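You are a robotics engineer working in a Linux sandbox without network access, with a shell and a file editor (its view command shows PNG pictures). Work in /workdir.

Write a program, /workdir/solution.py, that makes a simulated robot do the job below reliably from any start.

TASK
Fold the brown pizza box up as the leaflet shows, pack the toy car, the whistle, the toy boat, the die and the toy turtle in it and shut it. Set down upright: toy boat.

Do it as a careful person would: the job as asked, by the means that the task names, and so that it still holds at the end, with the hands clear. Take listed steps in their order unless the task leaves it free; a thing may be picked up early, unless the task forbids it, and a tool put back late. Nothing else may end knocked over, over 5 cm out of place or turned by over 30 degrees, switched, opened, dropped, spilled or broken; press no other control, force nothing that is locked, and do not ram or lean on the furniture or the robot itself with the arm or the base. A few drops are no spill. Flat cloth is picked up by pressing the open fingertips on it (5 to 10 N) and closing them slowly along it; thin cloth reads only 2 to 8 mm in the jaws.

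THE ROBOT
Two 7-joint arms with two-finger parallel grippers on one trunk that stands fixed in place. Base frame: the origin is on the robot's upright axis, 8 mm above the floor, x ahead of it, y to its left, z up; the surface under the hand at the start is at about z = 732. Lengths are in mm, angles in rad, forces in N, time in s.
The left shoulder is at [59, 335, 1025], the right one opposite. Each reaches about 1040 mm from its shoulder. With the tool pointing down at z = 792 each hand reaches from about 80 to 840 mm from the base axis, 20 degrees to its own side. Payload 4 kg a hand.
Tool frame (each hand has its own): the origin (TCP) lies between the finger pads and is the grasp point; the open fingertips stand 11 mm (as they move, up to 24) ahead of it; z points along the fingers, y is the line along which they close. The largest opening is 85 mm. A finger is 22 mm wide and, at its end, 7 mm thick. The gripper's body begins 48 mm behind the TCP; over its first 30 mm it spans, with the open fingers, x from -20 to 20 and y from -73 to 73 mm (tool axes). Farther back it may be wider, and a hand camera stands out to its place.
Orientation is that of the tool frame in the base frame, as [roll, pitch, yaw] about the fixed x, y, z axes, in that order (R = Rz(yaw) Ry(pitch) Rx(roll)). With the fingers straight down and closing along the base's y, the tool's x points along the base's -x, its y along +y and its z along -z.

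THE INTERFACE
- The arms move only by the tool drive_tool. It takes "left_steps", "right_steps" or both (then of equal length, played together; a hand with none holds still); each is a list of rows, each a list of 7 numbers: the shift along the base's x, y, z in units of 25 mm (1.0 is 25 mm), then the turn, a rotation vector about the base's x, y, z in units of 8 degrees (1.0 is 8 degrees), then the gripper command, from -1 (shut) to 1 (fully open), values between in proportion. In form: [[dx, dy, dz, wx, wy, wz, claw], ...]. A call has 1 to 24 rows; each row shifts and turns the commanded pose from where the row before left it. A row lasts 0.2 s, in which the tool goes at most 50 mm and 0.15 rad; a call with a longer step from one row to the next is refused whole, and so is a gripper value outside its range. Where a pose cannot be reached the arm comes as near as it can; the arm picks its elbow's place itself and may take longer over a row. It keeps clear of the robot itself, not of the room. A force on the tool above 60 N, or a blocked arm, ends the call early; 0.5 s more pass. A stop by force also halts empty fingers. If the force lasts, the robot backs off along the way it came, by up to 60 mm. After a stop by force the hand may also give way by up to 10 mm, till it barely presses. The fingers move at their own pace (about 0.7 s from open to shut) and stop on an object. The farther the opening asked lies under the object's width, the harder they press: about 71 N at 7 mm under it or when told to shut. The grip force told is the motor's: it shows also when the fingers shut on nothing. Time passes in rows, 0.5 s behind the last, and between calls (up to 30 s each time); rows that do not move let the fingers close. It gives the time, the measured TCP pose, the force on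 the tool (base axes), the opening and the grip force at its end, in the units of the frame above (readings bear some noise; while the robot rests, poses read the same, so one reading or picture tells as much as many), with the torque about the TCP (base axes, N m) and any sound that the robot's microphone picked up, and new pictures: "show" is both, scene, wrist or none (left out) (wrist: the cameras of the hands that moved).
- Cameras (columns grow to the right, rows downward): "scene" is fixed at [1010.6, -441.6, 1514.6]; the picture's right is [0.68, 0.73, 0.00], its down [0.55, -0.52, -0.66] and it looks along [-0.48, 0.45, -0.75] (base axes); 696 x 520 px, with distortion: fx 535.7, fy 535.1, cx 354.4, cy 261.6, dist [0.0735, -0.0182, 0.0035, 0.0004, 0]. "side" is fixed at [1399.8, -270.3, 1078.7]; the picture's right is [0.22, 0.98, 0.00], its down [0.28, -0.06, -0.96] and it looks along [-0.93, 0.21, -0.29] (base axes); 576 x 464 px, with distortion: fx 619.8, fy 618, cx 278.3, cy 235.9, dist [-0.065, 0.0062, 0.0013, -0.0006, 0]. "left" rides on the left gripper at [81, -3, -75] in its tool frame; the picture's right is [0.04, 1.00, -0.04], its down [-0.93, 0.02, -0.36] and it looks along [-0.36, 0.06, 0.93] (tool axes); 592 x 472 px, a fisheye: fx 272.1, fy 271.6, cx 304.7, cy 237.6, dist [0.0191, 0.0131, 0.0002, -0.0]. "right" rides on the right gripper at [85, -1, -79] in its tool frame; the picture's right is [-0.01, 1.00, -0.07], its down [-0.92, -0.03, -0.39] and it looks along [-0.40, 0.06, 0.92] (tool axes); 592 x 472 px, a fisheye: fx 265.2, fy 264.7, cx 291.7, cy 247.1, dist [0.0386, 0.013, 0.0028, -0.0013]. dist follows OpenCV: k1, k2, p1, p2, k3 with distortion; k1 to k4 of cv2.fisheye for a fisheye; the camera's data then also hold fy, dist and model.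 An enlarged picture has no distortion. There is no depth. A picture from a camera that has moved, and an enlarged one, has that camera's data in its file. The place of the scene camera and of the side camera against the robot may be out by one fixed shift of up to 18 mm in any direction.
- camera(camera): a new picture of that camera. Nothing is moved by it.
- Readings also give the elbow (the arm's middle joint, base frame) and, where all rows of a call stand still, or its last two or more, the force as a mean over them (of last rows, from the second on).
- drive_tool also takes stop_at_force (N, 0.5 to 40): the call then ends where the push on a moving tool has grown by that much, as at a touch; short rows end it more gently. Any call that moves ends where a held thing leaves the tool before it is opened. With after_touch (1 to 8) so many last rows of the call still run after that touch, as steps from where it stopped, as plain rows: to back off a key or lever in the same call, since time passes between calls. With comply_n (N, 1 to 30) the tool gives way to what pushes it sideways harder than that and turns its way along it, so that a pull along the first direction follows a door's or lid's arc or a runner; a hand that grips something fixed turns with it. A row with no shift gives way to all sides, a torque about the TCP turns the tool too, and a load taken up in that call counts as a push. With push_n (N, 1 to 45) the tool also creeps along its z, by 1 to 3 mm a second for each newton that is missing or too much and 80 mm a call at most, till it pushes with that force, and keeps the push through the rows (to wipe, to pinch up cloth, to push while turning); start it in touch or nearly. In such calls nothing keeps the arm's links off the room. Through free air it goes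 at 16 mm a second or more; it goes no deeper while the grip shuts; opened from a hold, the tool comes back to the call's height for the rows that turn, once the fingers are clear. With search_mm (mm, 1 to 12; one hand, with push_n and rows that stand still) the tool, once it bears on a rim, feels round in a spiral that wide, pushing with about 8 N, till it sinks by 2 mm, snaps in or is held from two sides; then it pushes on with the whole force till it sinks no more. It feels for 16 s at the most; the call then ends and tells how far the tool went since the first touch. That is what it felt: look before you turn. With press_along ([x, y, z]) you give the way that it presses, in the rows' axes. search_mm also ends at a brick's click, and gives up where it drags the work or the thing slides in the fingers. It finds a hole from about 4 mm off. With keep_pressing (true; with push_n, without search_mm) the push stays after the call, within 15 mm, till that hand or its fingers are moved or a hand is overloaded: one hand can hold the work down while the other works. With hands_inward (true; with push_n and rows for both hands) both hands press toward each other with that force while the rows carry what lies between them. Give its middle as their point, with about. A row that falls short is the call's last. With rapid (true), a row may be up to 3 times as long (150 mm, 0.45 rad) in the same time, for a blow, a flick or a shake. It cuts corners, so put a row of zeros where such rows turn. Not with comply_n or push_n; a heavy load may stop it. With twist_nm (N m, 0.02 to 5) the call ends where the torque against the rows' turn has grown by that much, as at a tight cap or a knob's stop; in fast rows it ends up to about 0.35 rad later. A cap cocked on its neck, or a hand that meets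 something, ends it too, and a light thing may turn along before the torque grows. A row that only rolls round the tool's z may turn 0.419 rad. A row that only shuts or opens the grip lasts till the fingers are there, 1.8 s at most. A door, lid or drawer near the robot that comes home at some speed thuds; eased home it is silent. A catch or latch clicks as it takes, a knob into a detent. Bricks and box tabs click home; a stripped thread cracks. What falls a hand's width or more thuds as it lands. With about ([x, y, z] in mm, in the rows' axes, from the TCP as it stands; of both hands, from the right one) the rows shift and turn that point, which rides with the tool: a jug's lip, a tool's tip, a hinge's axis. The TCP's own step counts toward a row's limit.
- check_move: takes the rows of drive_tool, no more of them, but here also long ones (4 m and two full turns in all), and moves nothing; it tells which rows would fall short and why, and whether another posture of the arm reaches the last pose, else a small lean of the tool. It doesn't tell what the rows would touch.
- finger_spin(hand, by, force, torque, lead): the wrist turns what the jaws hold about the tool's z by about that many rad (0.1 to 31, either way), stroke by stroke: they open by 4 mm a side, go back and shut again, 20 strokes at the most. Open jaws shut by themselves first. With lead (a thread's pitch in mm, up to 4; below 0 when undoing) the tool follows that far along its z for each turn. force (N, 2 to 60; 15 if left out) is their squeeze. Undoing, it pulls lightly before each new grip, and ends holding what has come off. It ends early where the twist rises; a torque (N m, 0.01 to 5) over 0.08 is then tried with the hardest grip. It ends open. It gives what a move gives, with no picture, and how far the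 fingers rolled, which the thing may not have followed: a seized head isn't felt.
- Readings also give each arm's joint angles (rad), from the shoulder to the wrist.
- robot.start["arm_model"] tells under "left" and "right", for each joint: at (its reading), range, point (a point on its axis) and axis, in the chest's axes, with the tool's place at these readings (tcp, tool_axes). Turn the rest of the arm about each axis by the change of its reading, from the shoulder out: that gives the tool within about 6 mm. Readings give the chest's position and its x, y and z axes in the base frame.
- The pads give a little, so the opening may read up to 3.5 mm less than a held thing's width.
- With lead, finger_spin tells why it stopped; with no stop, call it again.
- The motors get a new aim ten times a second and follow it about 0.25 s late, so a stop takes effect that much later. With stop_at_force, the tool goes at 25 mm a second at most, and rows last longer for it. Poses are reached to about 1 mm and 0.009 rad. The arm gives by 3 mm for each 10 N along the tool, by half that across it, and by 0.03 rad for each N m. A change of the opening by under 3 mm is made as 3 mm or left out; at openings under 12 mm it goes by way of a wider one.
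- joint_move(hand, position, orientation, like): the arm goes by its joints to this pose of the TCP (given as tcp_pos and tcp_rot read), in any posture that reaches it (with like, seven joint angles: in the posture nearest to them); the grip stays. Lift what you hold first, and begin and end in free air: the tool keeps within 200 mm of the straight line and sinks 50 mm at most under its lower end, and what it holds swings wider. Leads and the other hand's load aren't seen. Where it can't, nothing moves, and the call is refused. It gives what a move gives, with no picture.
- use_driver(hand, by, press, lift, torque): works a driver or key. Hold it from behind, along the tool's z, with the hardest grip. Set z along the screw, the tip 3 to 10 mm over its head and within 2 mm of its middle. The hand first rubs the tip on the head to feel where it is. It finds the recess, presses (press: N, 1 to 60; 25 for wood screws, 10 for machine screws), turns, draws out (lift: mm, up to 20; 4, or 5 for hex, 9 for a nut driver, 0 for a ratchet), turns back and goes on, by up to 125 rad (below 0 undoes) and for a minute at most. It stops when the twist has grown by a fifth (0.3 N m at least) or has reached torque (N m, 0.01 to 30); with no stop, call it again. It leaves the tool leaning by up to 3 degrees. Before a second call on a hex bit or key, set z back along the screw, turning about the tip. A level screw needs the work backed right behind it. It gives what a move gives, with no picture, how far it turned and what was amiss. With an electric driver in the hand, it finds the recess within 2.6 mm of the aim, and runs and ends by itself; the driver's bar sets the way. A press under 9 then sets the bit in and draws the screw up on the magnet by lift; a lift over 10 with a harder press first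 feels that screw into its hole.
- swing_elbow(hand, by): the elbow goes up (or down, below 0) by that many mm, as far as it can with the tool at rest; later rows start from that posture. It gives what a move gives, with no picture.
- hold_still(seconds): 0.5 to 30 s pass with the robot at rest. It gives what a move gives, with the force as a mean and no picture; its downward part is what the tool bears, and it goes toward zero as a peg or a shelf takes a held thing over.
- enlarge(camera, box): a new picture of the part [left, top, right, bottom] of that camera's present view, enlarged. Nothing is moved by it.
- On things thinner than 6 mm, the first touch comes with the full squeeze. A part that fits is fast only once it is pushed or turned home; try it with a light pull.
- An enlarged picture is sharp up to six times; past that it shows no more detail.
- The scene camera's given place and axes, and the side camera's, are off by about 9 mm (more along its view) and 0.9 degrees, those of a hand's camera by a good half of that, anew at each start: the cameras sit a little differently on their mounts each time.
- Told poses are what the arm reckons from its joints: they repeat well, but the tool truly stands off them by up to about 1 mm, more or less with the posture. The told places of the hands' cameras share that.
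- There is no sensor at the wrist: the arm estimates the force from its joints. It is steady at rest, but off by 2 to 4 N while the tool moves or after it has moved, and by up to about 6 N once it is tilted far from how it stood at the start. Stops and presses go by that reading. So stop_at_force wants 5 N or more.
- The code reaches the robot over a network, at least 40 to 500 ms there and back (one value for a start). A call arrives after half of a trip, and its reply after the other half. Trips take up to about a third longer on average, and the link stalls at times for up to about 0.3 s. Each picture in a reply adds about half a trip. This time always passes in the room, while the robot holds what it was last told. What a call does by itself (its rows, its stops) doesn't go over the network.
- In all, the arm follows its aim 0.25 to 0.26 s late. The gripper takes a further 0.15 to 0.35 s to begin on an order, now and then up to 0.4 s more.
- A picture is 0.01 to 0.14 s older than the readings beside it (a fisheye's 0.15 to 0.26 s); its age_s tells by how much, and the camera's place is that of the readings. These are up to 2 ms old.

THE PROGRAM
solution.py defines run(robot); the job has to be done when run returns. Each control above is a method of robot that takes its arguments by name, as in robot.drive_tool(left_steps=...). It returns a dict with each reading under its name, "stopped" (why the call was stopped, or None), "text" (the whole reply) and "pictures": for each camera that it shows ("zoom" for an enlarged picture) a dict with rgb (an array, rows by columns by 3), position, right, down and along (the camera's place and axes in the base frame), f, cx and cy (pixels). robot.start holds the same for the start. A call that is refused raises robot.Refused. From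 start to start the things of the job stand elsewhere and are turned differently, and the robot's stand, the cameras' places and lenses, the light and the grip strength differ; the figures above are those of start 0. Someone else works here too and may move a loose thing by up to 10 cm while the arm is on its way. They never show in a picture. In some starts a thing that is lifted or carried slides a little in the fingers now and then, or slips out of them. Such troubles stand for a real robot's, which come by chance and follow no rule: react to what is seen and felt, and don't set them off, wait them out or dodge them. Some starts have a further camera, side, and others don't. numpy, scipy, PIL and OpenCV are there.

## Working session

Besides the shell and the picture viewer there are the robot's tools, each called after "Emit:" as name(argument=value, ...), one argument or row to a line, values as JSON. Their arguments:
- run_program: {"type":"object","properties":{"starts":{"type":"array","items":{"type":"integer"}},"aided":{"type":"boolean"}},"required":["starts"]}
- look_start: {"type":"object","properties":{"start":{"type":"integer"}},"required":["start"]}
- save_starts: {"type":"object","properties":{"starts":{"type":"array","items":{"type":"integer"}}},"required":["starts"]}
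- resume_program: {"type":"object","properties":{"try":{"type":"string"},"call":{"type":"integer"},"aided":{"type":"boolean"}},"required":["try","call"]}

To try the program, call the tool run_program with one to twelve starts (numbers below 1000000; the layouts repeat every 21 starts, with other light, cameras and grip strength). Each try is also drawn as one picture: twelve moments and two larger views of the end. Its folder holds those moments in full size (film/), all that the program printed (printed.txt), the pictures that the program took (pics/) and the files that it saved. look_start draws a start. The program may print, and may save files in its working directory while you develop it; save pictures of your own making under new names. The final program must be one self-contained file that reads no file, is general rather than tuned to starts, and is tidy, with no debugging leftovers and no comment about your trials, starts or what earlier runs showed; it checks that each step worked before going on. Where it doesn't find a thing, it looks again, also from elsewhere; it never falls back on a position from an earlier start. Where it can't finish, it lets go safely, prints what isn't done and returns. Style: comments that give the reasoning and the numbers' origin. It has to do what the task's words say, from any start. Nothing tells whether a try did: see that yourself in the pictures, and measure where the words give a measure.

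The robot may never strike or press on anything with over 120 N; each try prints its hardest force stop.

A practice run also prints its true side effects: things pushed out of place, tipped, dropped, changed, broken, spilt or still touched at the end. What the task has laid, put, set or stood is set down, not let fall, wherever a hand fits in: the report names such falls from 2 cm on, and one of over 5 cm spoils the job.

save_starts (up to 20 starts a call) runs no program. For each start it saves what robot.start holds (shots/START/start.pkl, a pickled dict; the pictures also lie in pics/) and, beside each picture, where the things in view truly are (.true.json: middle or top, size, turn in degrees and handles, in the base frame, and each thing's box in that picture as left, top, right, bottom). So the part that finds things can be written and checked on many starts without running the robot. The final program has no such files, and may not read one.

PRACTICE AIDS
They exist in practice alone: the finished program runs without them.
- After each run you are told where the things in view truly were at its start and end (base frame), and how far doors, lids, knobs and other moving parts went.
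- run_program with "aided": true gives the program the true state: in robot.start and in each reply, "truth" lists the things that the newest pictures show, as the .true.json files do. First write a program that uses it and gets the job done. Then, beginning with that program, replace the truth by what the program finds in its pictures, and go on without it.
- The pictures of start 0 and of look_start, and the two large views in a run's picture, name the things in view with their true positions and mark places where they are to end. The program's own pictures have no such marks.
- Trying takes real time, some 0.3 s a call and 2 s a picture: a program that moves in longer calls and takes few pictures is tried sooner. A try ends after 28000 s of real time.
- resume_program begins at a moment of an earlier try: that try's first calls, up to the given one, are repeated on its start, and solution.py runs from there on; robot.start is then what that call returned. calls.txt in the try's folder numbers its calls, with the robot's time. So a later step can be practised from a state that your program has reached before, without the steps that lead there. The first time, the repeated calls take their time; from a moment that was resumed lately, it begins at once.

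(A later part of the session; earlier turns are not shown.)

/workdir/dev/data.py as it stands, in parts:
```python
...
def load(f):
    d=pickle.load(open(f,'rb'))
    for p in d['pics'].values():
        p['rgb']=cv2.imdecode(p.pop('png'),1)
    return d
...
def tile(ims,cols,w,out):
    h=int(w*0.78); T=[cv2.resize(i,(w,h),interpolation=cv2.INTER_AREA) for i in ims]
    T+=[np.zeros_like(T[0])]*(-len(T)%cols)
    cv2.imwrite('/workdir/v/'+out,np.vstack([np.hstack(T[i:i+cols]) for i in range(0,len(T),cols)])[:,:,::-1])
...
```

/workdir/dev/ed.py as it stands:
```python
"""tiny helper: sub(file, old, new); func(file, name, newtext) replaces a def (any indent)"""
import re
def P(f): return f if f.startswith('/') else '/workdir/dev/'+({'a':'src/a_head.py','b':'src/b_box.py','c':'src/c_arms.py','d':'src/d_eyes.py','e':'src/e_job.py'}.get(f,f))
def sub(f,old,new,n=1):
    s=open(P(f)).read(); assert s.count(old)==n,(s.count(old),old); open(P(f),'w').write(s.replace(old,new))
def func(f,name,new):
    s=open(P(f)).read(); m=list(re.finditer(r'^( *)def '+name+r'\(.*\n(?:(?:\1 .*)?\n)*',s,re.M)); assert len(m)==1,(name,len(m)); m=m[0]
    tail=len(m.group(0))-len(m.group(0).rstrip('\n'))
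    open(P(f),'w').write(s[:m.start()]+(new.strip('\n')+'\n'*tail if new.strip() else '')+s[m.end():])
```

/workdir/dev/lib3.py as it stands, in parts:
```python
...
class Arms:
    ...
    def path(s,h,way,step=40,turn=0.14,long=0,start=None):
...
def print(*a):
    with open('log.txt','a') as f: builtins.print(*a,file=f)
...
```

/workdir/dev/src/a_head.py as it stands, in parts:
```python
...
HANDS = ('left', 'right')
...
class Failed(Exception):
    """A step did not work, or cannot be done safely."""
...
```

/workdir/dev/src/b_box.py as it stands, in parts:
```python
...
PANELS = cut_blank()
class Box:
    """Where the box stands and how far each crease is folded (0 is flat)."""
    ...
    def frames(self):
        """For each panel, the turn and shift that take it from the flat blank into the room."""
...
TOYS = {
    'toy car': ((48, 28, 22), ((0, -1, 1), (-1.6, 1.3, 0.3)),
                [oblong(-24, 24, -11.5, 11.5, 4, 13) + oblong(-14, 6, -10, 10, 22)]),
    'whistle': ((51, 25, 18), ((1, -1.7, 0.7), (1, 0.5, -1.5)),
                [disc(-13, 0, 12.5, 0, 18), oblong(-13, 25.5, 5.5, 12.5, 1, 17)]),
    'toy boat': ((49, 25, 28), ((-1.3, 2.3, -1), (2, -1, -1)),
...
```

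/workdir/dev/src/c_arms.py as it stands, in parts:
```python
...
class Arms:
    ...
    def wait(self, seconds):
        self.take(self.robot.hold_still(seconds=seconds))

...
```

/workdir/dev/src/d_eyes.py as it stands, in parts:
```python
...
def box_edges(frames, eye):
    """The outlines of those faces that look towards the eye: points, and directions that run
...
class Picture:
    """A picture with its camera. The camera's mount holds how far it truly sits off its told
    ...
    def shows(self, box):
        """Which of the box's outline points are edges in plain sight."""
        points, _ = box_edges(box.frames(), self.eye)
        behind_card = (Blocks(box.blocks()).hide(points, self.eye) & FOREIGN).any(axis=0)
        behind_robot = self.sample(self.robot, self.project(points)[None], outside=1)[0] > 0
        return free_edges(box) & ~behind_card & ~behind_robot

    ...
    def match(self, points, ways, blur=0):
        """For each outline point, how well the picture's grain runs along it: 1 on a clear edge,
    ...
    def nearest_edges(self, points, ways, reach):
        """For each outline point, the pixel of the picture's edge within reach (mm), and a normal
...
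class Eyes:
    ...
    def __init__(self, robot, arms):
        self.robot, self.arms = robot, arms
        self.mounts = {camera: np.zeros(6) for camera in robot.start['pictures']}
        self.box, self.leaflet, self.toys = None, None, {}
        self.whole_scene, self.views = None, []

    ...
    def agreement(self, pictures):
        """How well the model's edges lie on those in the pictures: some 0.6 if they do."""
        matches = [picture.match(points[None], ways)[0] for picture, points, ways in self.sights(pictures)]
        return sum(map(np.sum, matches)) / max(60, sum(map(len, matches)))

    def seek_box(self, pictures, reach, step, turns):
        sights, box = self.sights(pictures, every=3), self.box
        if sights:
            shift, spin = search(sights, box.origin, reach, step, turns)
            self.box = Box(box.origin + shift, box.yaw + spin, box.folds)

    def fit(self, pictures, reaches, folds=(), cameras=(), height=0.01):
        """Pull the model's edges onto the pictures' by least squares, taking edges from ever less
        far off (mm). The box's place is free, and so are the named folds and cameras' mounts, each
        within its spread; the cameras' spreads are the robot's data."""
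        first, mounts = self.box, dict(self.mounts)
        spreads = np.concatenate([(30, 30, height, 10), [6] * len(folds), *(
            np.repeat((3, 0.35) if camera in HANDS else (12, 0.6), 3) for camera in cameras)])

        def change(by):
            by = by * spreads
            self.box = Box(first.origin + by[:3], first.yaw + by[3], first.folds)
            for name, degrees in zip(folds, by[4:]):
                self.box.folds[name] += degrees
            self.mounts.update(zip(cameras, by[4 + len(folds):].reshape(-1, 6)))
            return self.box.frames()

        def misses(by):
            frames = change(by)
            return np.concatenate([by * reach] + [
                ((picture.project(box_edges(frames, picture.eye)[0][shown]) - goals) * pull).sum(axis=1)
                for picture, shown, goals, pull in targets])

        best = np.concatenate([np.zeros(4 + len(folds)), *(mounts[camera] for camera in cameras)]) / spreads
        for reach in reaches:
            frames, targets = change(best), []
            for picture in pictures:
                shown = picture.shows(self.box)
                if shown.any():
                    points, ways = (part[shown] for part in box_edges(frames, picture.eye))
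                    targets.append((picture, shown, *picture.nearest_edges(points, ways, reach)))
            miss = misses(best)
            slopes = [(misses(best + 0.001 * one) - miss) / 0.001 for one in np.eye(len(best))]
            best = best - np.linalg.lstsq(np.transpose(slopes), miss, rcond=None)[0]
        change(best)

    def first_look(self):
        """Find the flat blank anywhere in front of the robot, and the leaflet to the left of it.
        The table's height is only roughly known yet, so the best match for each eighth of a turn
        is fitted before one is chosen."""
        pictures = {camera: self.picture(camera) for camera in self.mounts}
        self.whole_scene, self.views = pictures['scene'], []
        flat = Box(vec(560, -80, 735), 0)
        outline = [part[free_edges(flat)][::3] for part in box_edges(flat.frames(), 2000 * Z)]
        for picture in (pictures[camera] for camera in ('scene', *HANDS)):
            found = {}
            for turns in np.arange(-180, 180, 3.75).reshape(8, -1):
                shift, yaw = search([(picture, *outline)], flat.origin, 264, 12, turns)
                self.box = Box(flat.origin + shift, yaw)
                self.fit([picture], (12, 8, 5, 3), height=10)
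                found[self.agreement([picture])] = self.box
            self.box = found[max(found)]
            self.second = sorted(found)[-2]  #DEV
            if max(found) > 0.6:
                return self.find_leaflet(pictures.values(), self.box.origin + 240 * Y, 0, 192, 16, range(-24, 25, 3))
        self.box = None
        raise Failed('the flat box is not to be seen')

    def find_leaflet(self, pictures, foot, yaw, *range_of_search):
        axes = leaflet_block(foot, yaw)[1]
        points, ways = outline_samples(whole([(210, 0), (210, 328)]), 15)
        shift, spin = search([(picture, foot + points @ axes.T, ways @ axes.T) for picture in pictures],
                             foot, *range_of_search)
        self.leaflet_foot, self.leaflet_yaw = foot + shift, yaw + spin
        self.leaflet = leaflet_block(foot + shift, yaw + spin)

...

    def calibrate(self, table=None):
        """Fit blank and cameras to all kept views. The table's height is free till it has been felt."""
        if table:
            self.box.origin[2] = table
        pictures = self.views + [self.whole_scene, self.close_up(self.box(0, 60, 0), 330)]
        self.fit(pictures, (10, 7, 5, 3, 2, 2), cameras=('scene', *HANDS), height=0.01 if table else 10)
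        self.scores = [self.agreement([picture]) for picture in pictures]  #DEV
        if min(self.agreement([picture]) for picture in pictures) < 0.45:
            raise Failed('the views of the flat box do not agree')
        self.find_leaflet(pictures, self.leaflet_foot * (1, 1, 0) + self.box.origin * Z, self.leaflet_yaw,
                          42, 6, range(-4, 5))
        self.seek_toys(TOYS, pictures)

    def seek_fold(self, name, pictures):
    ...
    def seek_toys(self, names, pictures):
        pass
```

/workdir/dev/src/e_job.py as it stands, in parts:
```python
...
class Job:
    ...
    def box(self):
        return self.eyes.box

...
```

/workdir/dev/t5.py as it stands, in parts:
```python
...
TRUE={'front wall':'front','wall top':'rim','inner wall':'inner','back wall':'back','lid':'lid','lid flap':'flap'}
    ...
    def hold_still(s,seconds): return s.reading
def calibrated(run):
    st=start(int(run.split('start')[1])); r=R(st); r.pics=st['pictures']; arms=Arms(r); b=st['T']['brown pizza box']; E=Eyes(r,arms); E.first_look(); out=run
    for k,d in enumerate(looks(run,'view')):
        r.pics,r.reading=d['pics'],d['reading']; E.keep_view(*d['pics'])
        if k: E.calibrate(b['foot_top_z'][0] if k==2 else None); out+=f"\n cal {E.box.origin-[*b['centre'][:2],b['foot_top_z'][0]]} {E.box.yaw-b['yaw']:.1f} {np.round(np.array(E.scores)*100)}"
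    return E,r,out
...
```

View /workdir/v/m1.png

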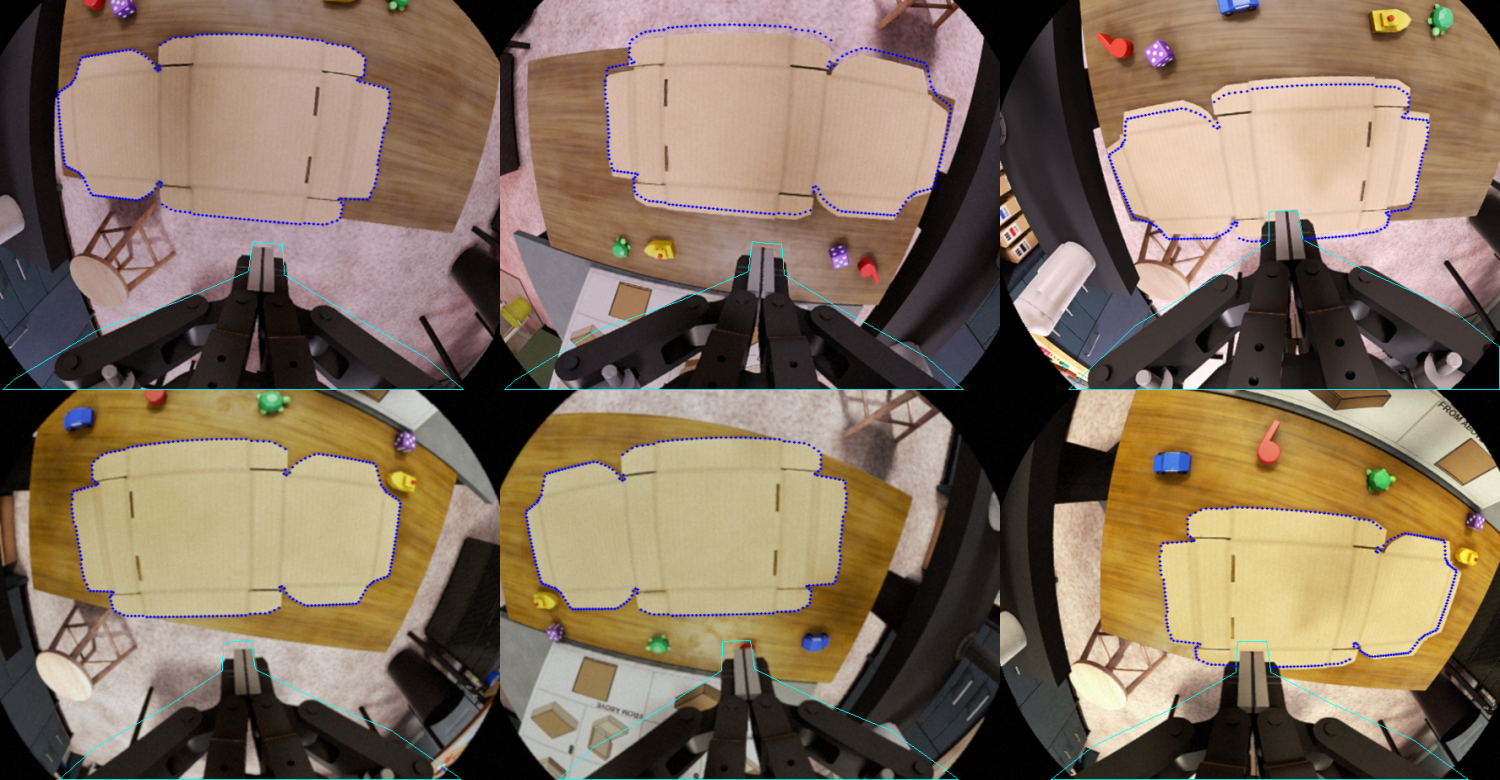

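```bash
cd /workdir/dev && cat > /tmp/e1.py <<'EOF'
import sys; sys.path.insert(0,'/workdir/dev')
from ed import *
sub('d','''            frames, targets = change(best), []
            for picture in pictures:
                shown = picture.shows(self.box)
                if shown.any():
                    points, ways = (part[shown] for part in box_edges(frames, picture.eye))
                    targets.append((picture, shown, *picture.nearest_edges(points, ways, reach)))
            miss = misses(best)
''','''            change(best)
            targets = [target for picture in pictures
                       for target in self.views.get(picture) or self.targets(picture, reach)]
            miss = misses(best)
''')
sub('d','''    def fit(self, pictures''','''    def targets(self, picture, reach):
        """Where a picture has the edges that it should show of the box, if any."""
        shown = picture.shows(self.box)
        points, ways = (part[shown] for part in box_edges(self.box.frames(), picture.eye))
        return [(picture, shown, *picture.nearest_edges(points, ways, reach))] if shown.any() else []

    def fit(self, pictures''')
sub('d',"self.whole_scene, self.views = None, []","self.whole_scene = None\n        self.views = {}   # pictures of the flat blank, each with where it has its edges")
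sub('d',"self.whole_scene, self.views = pictures['scene'], []","self.whole_scene, self.views = pictures['scene'], {}")
func('d','keep_view','''
    def keep_view(self, camera):
        """Take a view of the blank and find its edges, whatever that camera is off by."""
        self.arms.wait(0.5)
        view = self.picture(camera)
        self.seek_box([view], 48, 8, range(-4, 5, 2))
        self.fit([view], (10, 7, 5, 3, 2, 2), cameras=[camera], height=10)
        if self.agreement([view]) < 0.5:
            raise Failed(f'the {camera} camera does not show the flat box')
        self.views[view] = self.targets(view, 2)
''')
func('d','calibrate','''
    def calibrate(self, table=None):
        """Fit blank and cameras to all kept views. The table's height is free till it has been felt."""
        if table:
            self.box.origin[2] = table
        self.fit(self.views, (2, 2, 2), cameras=('scene', *HANDS), height=0.01 if table else 20)
        self.scores = [self.agreement([view]) for view in self.views]  #DEV
        if min(self.agreement([view]) for view in self.views) < 0.45:
            raise Failed('the views of the flat box do not agree')
        self.find_leaflet(self.views, self.leaflet_foot * (1, 1, 0) + self.box.origin * Z, self.leaflet_yaw,
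                          42, 6, range(-4, 5))
        self.seek_toys(TOYS, self.views)
''')
sub('t5.py',"E.first_look(); out=run","E.first_look(); r.reading=dict(st,text=''); E.keep_view('scene'); out=run")
EOF
python3 /tmp/e1.py; export OMP_NUM_THREADS=1; time python3 t5.py
```

```text
033_start2
 cal [ 0.5 -0.2 -6. ] -0.1 [87. 78. 78.]
 cal [ 0.6 -0.3 -0. ] -0.2 [87. 78. 78. 75.]
 27 [ 0.4 -0.6] -0.1 [92 80 89 88] 0s 
 39 [ 1.2 -1.1] -0.1 [78 76 72 75] 1s s-=50/86 fe-=1/-11 be-=-2/-11
 51 [-0.1  0.2] -0.3 [80 90 53 74] 0s s-=47/86 fe-=0/-11 be-=-2/-11
 65 [ 0.1 -0.8] -0.1 [55 67 50 58] 1s s+=46/84 fe+=1/-5 s-=47/86 fe-=-0/-11 be-=-2/-11
 83 [0.1 0.1] 0.1 [58 54 49 54] 2s s+=45/79 fe+=73/81 be+=106 s-=46/86 fe-=1/-11 be-=-4/-11
 103 [ 0.7 -0.7] 0.2 [49 43 63 52] 2s s+=43/79 fe+=73/81 be+=108/89 s-=45/86 fe-=61/82 be-=-7/89
 114 [ 1.3 -0.3] -0.1 [60 36 72 58] 1s s+=86/90 fe+=72/80 be+=108/89 s-=49/86 fe-=57/82 be-=-6/89
 136 [ 1.4 -1.4] -0.9 [51 36 57 48] 3s fr=91/89 ri=93/81 in=96/98 fe+=72/90 be+=107/89 s-=48/88 fe-=57/90
 158 [0.7 0.2] 0.6 [53 45 38 45] 2s ri=91/81 ba=37 fl=61/67 fe+=72/90 s-=46/89 fe-=58/90
 171 [ 0.9 -0.1] 0.5 [50 41 46 45] 2s ri=90/81 ba=39 fl=60/67 fe+=72/90 w+=2/58 s-=47/89 fe-=58/90 w-=-2
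 181 [ 0.7 -0.5] -0.3 [41 37 44 42] 2s ri=89/81 ba=31 fl=57/67 fe+=73/90 w+=3/87 s-=47/89 fe-=59/90 w-=85
 201 [ 0.9 -1. ] -1.1 [43 38 43 42] 2s ri=89/81 ba=40 fl=59/67 fe+=73/90 be+=105/89 w+=87 fe-=58/90 w-=85/58
 211 [ 1.1 -1.2] -0.5 [50 49 41 48] 2s ri=88/80 ba=41 fl=61/67 fe+=73/90 be+=105/89 w+=86 fe-=59/90 w-=84/92
 217 [ 1.7 -1.2] 0.0 [52 54 43 51] 1s ri=88/81 ba=38 fl=60/67 fe+=75/90 fe-=59/90 w-=82/92
 300 [ 0.2 -1.4] -1.4 [40 38 54 41] 1s ri=88/80 ba=40/41 fe+=76/90 be+=106/89 s-=50/89 fe-=60/90
 326 [ 0.8 -0.3] -0.1 [57 66 63 60] 3s ba=90/87 li=91/94 fl=113 s-=50/89 fe-=60/90 be-=5/89 w-=81/92
034_start0
 cal [-0.5  0.7  0.3] -0.6 [91. 90. 89.]
 cal [-0.5  0.7  0. ] -0.6 [91. 90. 89. 86.]
 25 [-0.2  0.5] -0.6 [93 65 87 84] 0s 
 37 [-0.6 -0.4] 0.2 [77 65 73 72] 1s s+=48/86 fe+=-1/-10 be+=1/-10
 49 [-1.2  0.2] 0.1 [77 84 61 74] 0s s+=47/86 fe+=-1/-10 be+=1/-10
 61 [-1.1  0.8] 0.2 [54 62 55 57] 1s s+=47/86 fe+=-2/-10 be+=1/-9 s-=45/83
 79 [-0.4  1. ] -0.7 [48 60 44 51] 2s s+=49/86 fe+=-2/-10 be+=0/-9 s-=45/79 fe-=70/82 be-=-9
 99 [-0.6 -0.6] 0.4 [57 40 73 58] 2s s+=52/86 fe+=90/83 be+=-10/90 s-=44/79 fe-=69/81 be-=-8/88
 109 [-0.7 -1. ] -0.1 [59 31 75 58] 1s s+=51/86 fe+=90/83 be+=-8/90 s-=87/90 fe-=70/81 be-=-7/88
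 131 [-0.1 -1.2] 0.1 [60 42 52 52] 3s fr=91/89 ri=97/83 in=83/96 s+=49/89 fe-=70/90 be-=-6/87
 152 [ 1.3 -0.2] 0.6 [51 42 44 46] 2s ri=96/83 in=84/97 ba=42 fl=66/70 s+=50/89 fe-=71/90
 165 [1.1 0.4] 0.6 [49 43 42 45] 2s ri=94/83 in=86/97 ba=42 fl=65/70 s+=51/89 w+=-5/58 fe-=71/90 w-=-5
 175 [0.7 3. ] 0.4 [48 33 43 42] 2s ri=94/83 in=86/97 ba=43 fl=66/70 s+=52/89 w+=-7/94 fe-=70/90 w-=88
 196 [0.9 1.1] -0.7 [49 34 42 42] 2s ri=95/83 in=87/98 ba=34 fl=64/70 s+=52/89 be+=-6/90 w+=122 fe-=71/90 w-=88/58
 206 [ 1.  -1.4] -0.1 [43 35 38 39] 2s ri=95/83 in=88/98 ba=44 fl=65/70 s+=53/89 be+=-5/90 w+=91 fe-=72/90 w-=86/91
 212 [1.2 0.7] -0.3 [52 55 33 49] 1s ri=94/83 in=89/96 ba=39 s+=53/89 fe-=72/90
 297 [0.6 0.3] 0.3 [58 16 68 49] 1s ri=92/82 in=88/98 ba=44/39 s+=54/89 be+=-7/90 fe-=71/90
 323 [-0.5 -0.2] -0.6 [59 66 72 64] 3s ba=89/87 li=91/94 fl=115 fe-=72/90 be-=-5/89Traceback (most recent call last):
  File "/workdir/dev/t5.py", line 36, in <module>
    for t in p.imap(one,RUNS): print(t)
             ~~~~~~^^^^^^^^^^
    raise value
multiprocessing.pool.MaybeEncodingError: Error sending result: '<multiprocessing.pool.ExceptionWithTraceback object at 0x7f330064ef90>'. Reason: 'PicklingError("Can't pickle <class 'Failed'>: attribute lookup Failed on builtins failed")'

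real	0m31.841s
user	1m2.719s
sys	0m0.339s
```

View /workdir/v/m1.png

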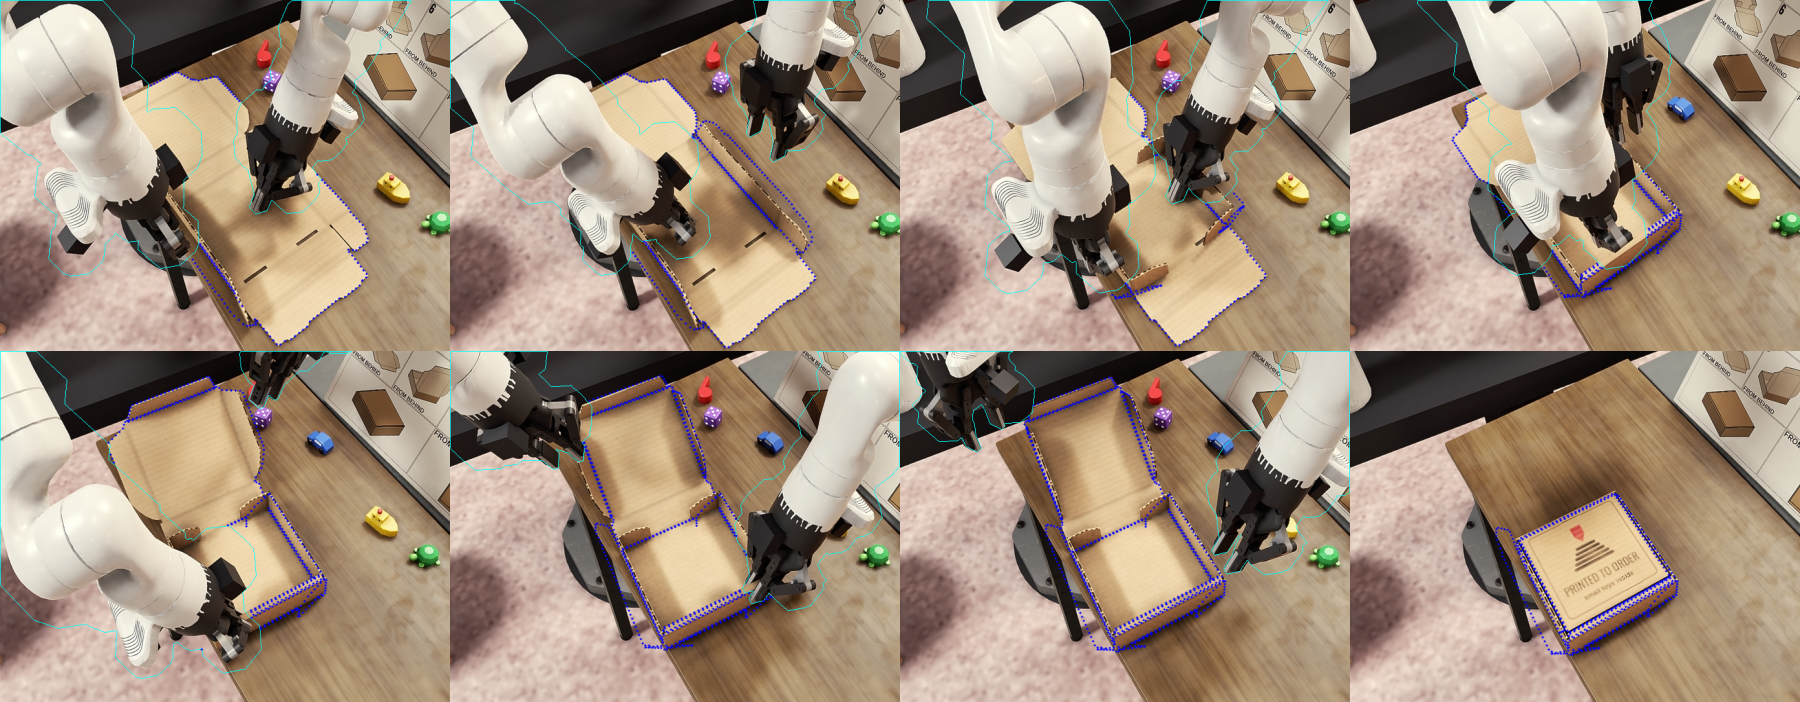

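```bash
cd /workdir/dev && cat > /tmp/t.py <<'EOF'
import sys; sys.path.insert(0,'/workdir/dev'); sys.argv=sys.argv[:1]
from t5 import *
ims=[]
for run,n in (('033_start2',39),('034_start0',99)):
    E,r,out=calibrated(run); d=load(f'/workdir/runs/{run}/look{n:03d}.pkl'); E.arms.reading=d['reading']; T=d['truth']; b=T['brown pizza box']
    E.box=Box([*b['centre'][:2],E.box.origin[2]],b['yaw']); E.box.folds.update({k:T[n]['now'] for n,k in TRUE.items() if n in T})
    Ps=[Picture(c,p,E.arms,E.mounts) for c,p in d['pics'].items()]; E.fit(Ps,(3,2,2))
    ims+=[P.data['rgb'] for P in Ps]
    name=('side',-1); idx=[i for i,k in enumerate(PANELS) if k==name or PANELS[k][0]==name]
    for f in range(0,110,5):
        E.box.folds[name]=f; o=f'{f}'
        for P in Ps:
            v=P.shows(E.box); pts,w=box_edges(E.box.frames(),P.eye); m=P.match(pts[None],w,2)[0]; k=v&np.isin(OWNERS,idx)&(np.vstack([abs(s[0][:,:1]) for s in SAMPLES.values()])[:,0]>90)
            o+=f' | {v.sum()} {m[v].sum():.0f} own {k.sum()} {m[k].sum():.0f}'
        print(o)
tile(ims,3,590,'m1.png')
EOF
OMP_NUM_THREADS=1 python3 /tmp/t.py
```

```text
0 | 106 68 own 12 5 | 183 98 own 47 11 | 135 80 own 24 -0
5 | 107 68 own 13 5 | 183 100 own 47 13 | 135 80 own 24 -0
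10 | 109 67 own 14 3 | 183 101 own 47 14 | 134 80 own 23 -0
15 | 107 65 own 13 2 | 182 107 own 47 20 | 133 81 own 23 1
20 | 107 64 own 13 1 | 180 106 own 46 19 | 133 81 own 23 1
25 | 119 72 own 12 0 | 233 142 own 46 15 | 162 106 own 22 3
30 | 117 71 own 11 -0 | 232 143 own 46 17 | 161 109 own 22 6
35 | 120 72 own 10 -0 | 233 142 own 46 15 | 162 113 own 22 10
40 | 121 72 own 10 -0 | 232 145 own 46 18 | 162 115 own 22 12
45 | 125 75 own 10 0 | 235 159 own 47 32 | 161 113 own 22 10
50 | 129 78 own 10 1 | 233 159 own 47 32 | 161 111 own 21 8
55 | 130 81 own 10 1 | 198 119 own 47 14 | 161 108 own 21 5
60 | 135 84 own 10 2 | 195 108 own 47 1 | 164 106 own 21 3
65 | 134 85 own 9 3 | 191 106 own 47 -1 | 164 110 own 21 7
70 | 135 86 own 9 3 | 188 106 own 43 -2 | 165 112 own 22 9
75 | 135 87 own 9 4 | 190 109 own 42 -2 | 165 118 own 22 16
80 | 135 87 own 9 4 | 191 116 own 42 5 | 151 108 own 22 15
85 | 136 88 own 10 4 | 192 122 own 42 11 | 150 107 own 23 11
90 | 133 85 own 10 4 | 213 138 own 40 12 | 162 113 own 24 6
95 | 124 78 own 10 4 | 217 128 own 40 -0 | 163 112 own 25 5
100 | 124 77 own 10 3 | 218 123 own 40 -4 | 167 110 own 29 4
105 | 125 76 own 11 3 | 220 121 own 41 -5 | 172 108 own 33 2
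0 | 163 39 own 56 3 | 200 128 own 0 0 | 208 112 own 18 -1
5 | 162 34 own 55 1 | 200 128 own 0 0 | 210 112 own 18 -1
10 | 162 35 own 57 2 | 200 128 own 0 0 | 210 112 own 18 -1
15 | 162 32 own 59 -1 | 200 128 own 0 0 | 210 111 own 18 -1
20 | 165 36 own 63 4 | 200 128 own 0 0 | 215 108 own 18 1
25 | 218 74 own 65 4 | 200 128 own 0 0 | 252 112 own 18 1
30 | 222 89 own 67 17 | 200 128 own 0 0 | 255 110 own 19 1
35 | 221 100 own 67 28 | 200 128 own 0 0 | 253 113 own 21 2
40 | 193 80 own 57 20 | 200 128 own 0 0 | 252 120 own 22 2
45 | 193 65 own 57 4 | 200 128 own 0 0 | 251 126 own 23 3
50 | 189 62 own 56 1 | 201 127 own 0 0 | 249 128 own 23 4
55 | 187 62 own 56 1 | 205 127 own 0 0 | 249 129 own 23 5
60 | 186 62 own 56 0 | 206 127 own 0 0 | 250 132 own 24 6
65 | 180 62 own 54 1 | 204 129 own 1 1 | 249 135 own 24 7
70 | 177 66 own 53 2 | 206 132 own 2 1 | 250 140 own 25 10
75 | 149 71 own 48 16 | 207 134 own 3 2 | 253 144 own 26 14
80 | 129 72 own 44 26 | 208 132 own 4 3 | 252 146 own 26 16
85 | 125 59 own 42 14 | 205 132 own 4 3 | 249 141 own 27 15
90 | 121 52 own 36 6 | 202 132 own 5 2 | 244 135 own 28 13
95 | 138 67 own 28 3 | 208 131 own 6 3 | 222 128 own 30 12
100 | 139 67 own 27 2 | 204 131 own 6 3 | 219 122 own 31 8
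105 | 141 69 own 26 2 | 204 130 own 6 2 | 221 118 own 35 6
```

View /workdir/v/m1.png

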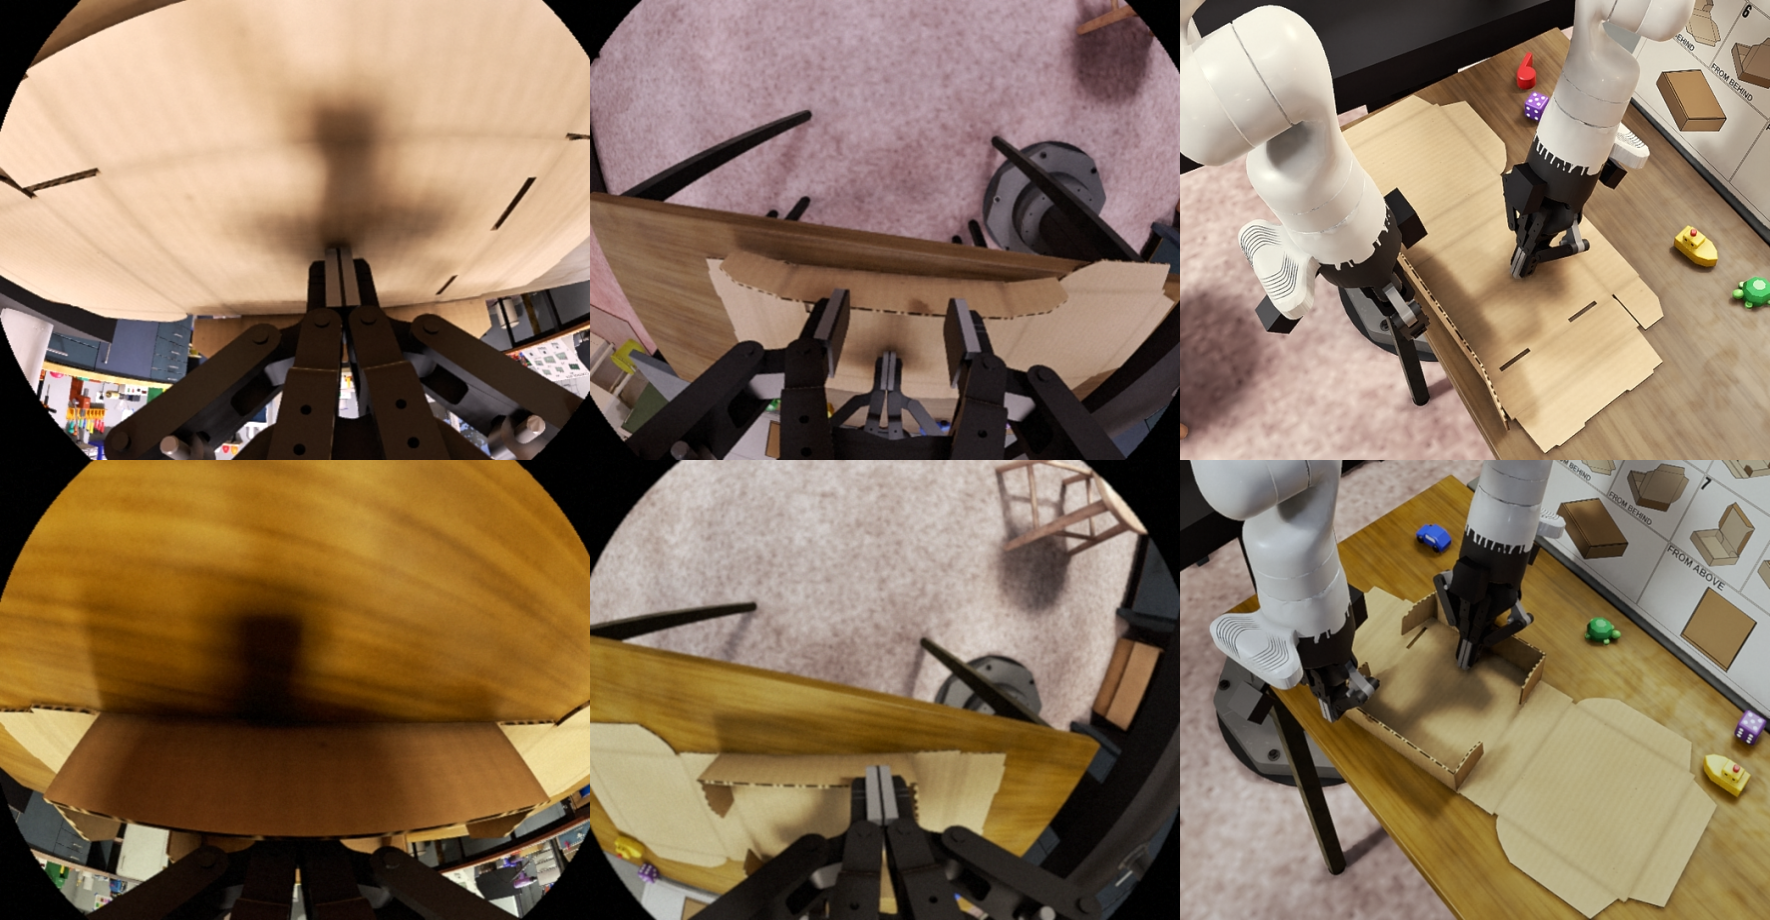

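```bash
cd /workdir/dev && cat > /tmp/t.py <<'EOF'
import sys; sys.path.insert(0,'/workdir/dev'); sys.argv=sys.argv[:1]
from t5 import *
ims=[]
for run,n in (('033_start2',39),('034_start0',99),('034_start0',175)):
    E,r,out=calibrated(run); d=load(f'/workdir/runs/{run}/look{n:03d}.pkl'); E.arms.reading=d['reading']; T=d['truth']; b=T['brown pizza box']
    E.box=Box([*b['centre'][:2],E.box.origin[2]],b['yaw']); E.box.folds.update({k:T[n]['now'] for n,k in TRUE.items() if n in T})
    Ps=[Picture(c,p,E.arms,E.mounts) for c,p in d['pics'].items()]
    for P in Ps:
        k=P.data['f']/np.linalg.norm(E.box.origin-P.eye); L=P.logs.mean(2); w=int(3*k)*2+1
        bh=cv2.morphologyEx(L,cv2.MORPH_BLACKHAT,cv2.getStructuringElement(cv2.MORPH_ELLIPSE,(w,w))); bh=cv2.GaussianBlur(bh**2/(bh**2+.3**2),(0,0),k)*(P.robot==0)
        ims.append(np.dstack([np.clip(bh*400,0,255).astype(np.uint8)]*3))
tile(ims,3,500,'m1.png')
EOF
OMP_NUM_THREADS=1 python3 /tmp/t.py
```

```text
(no output)
```

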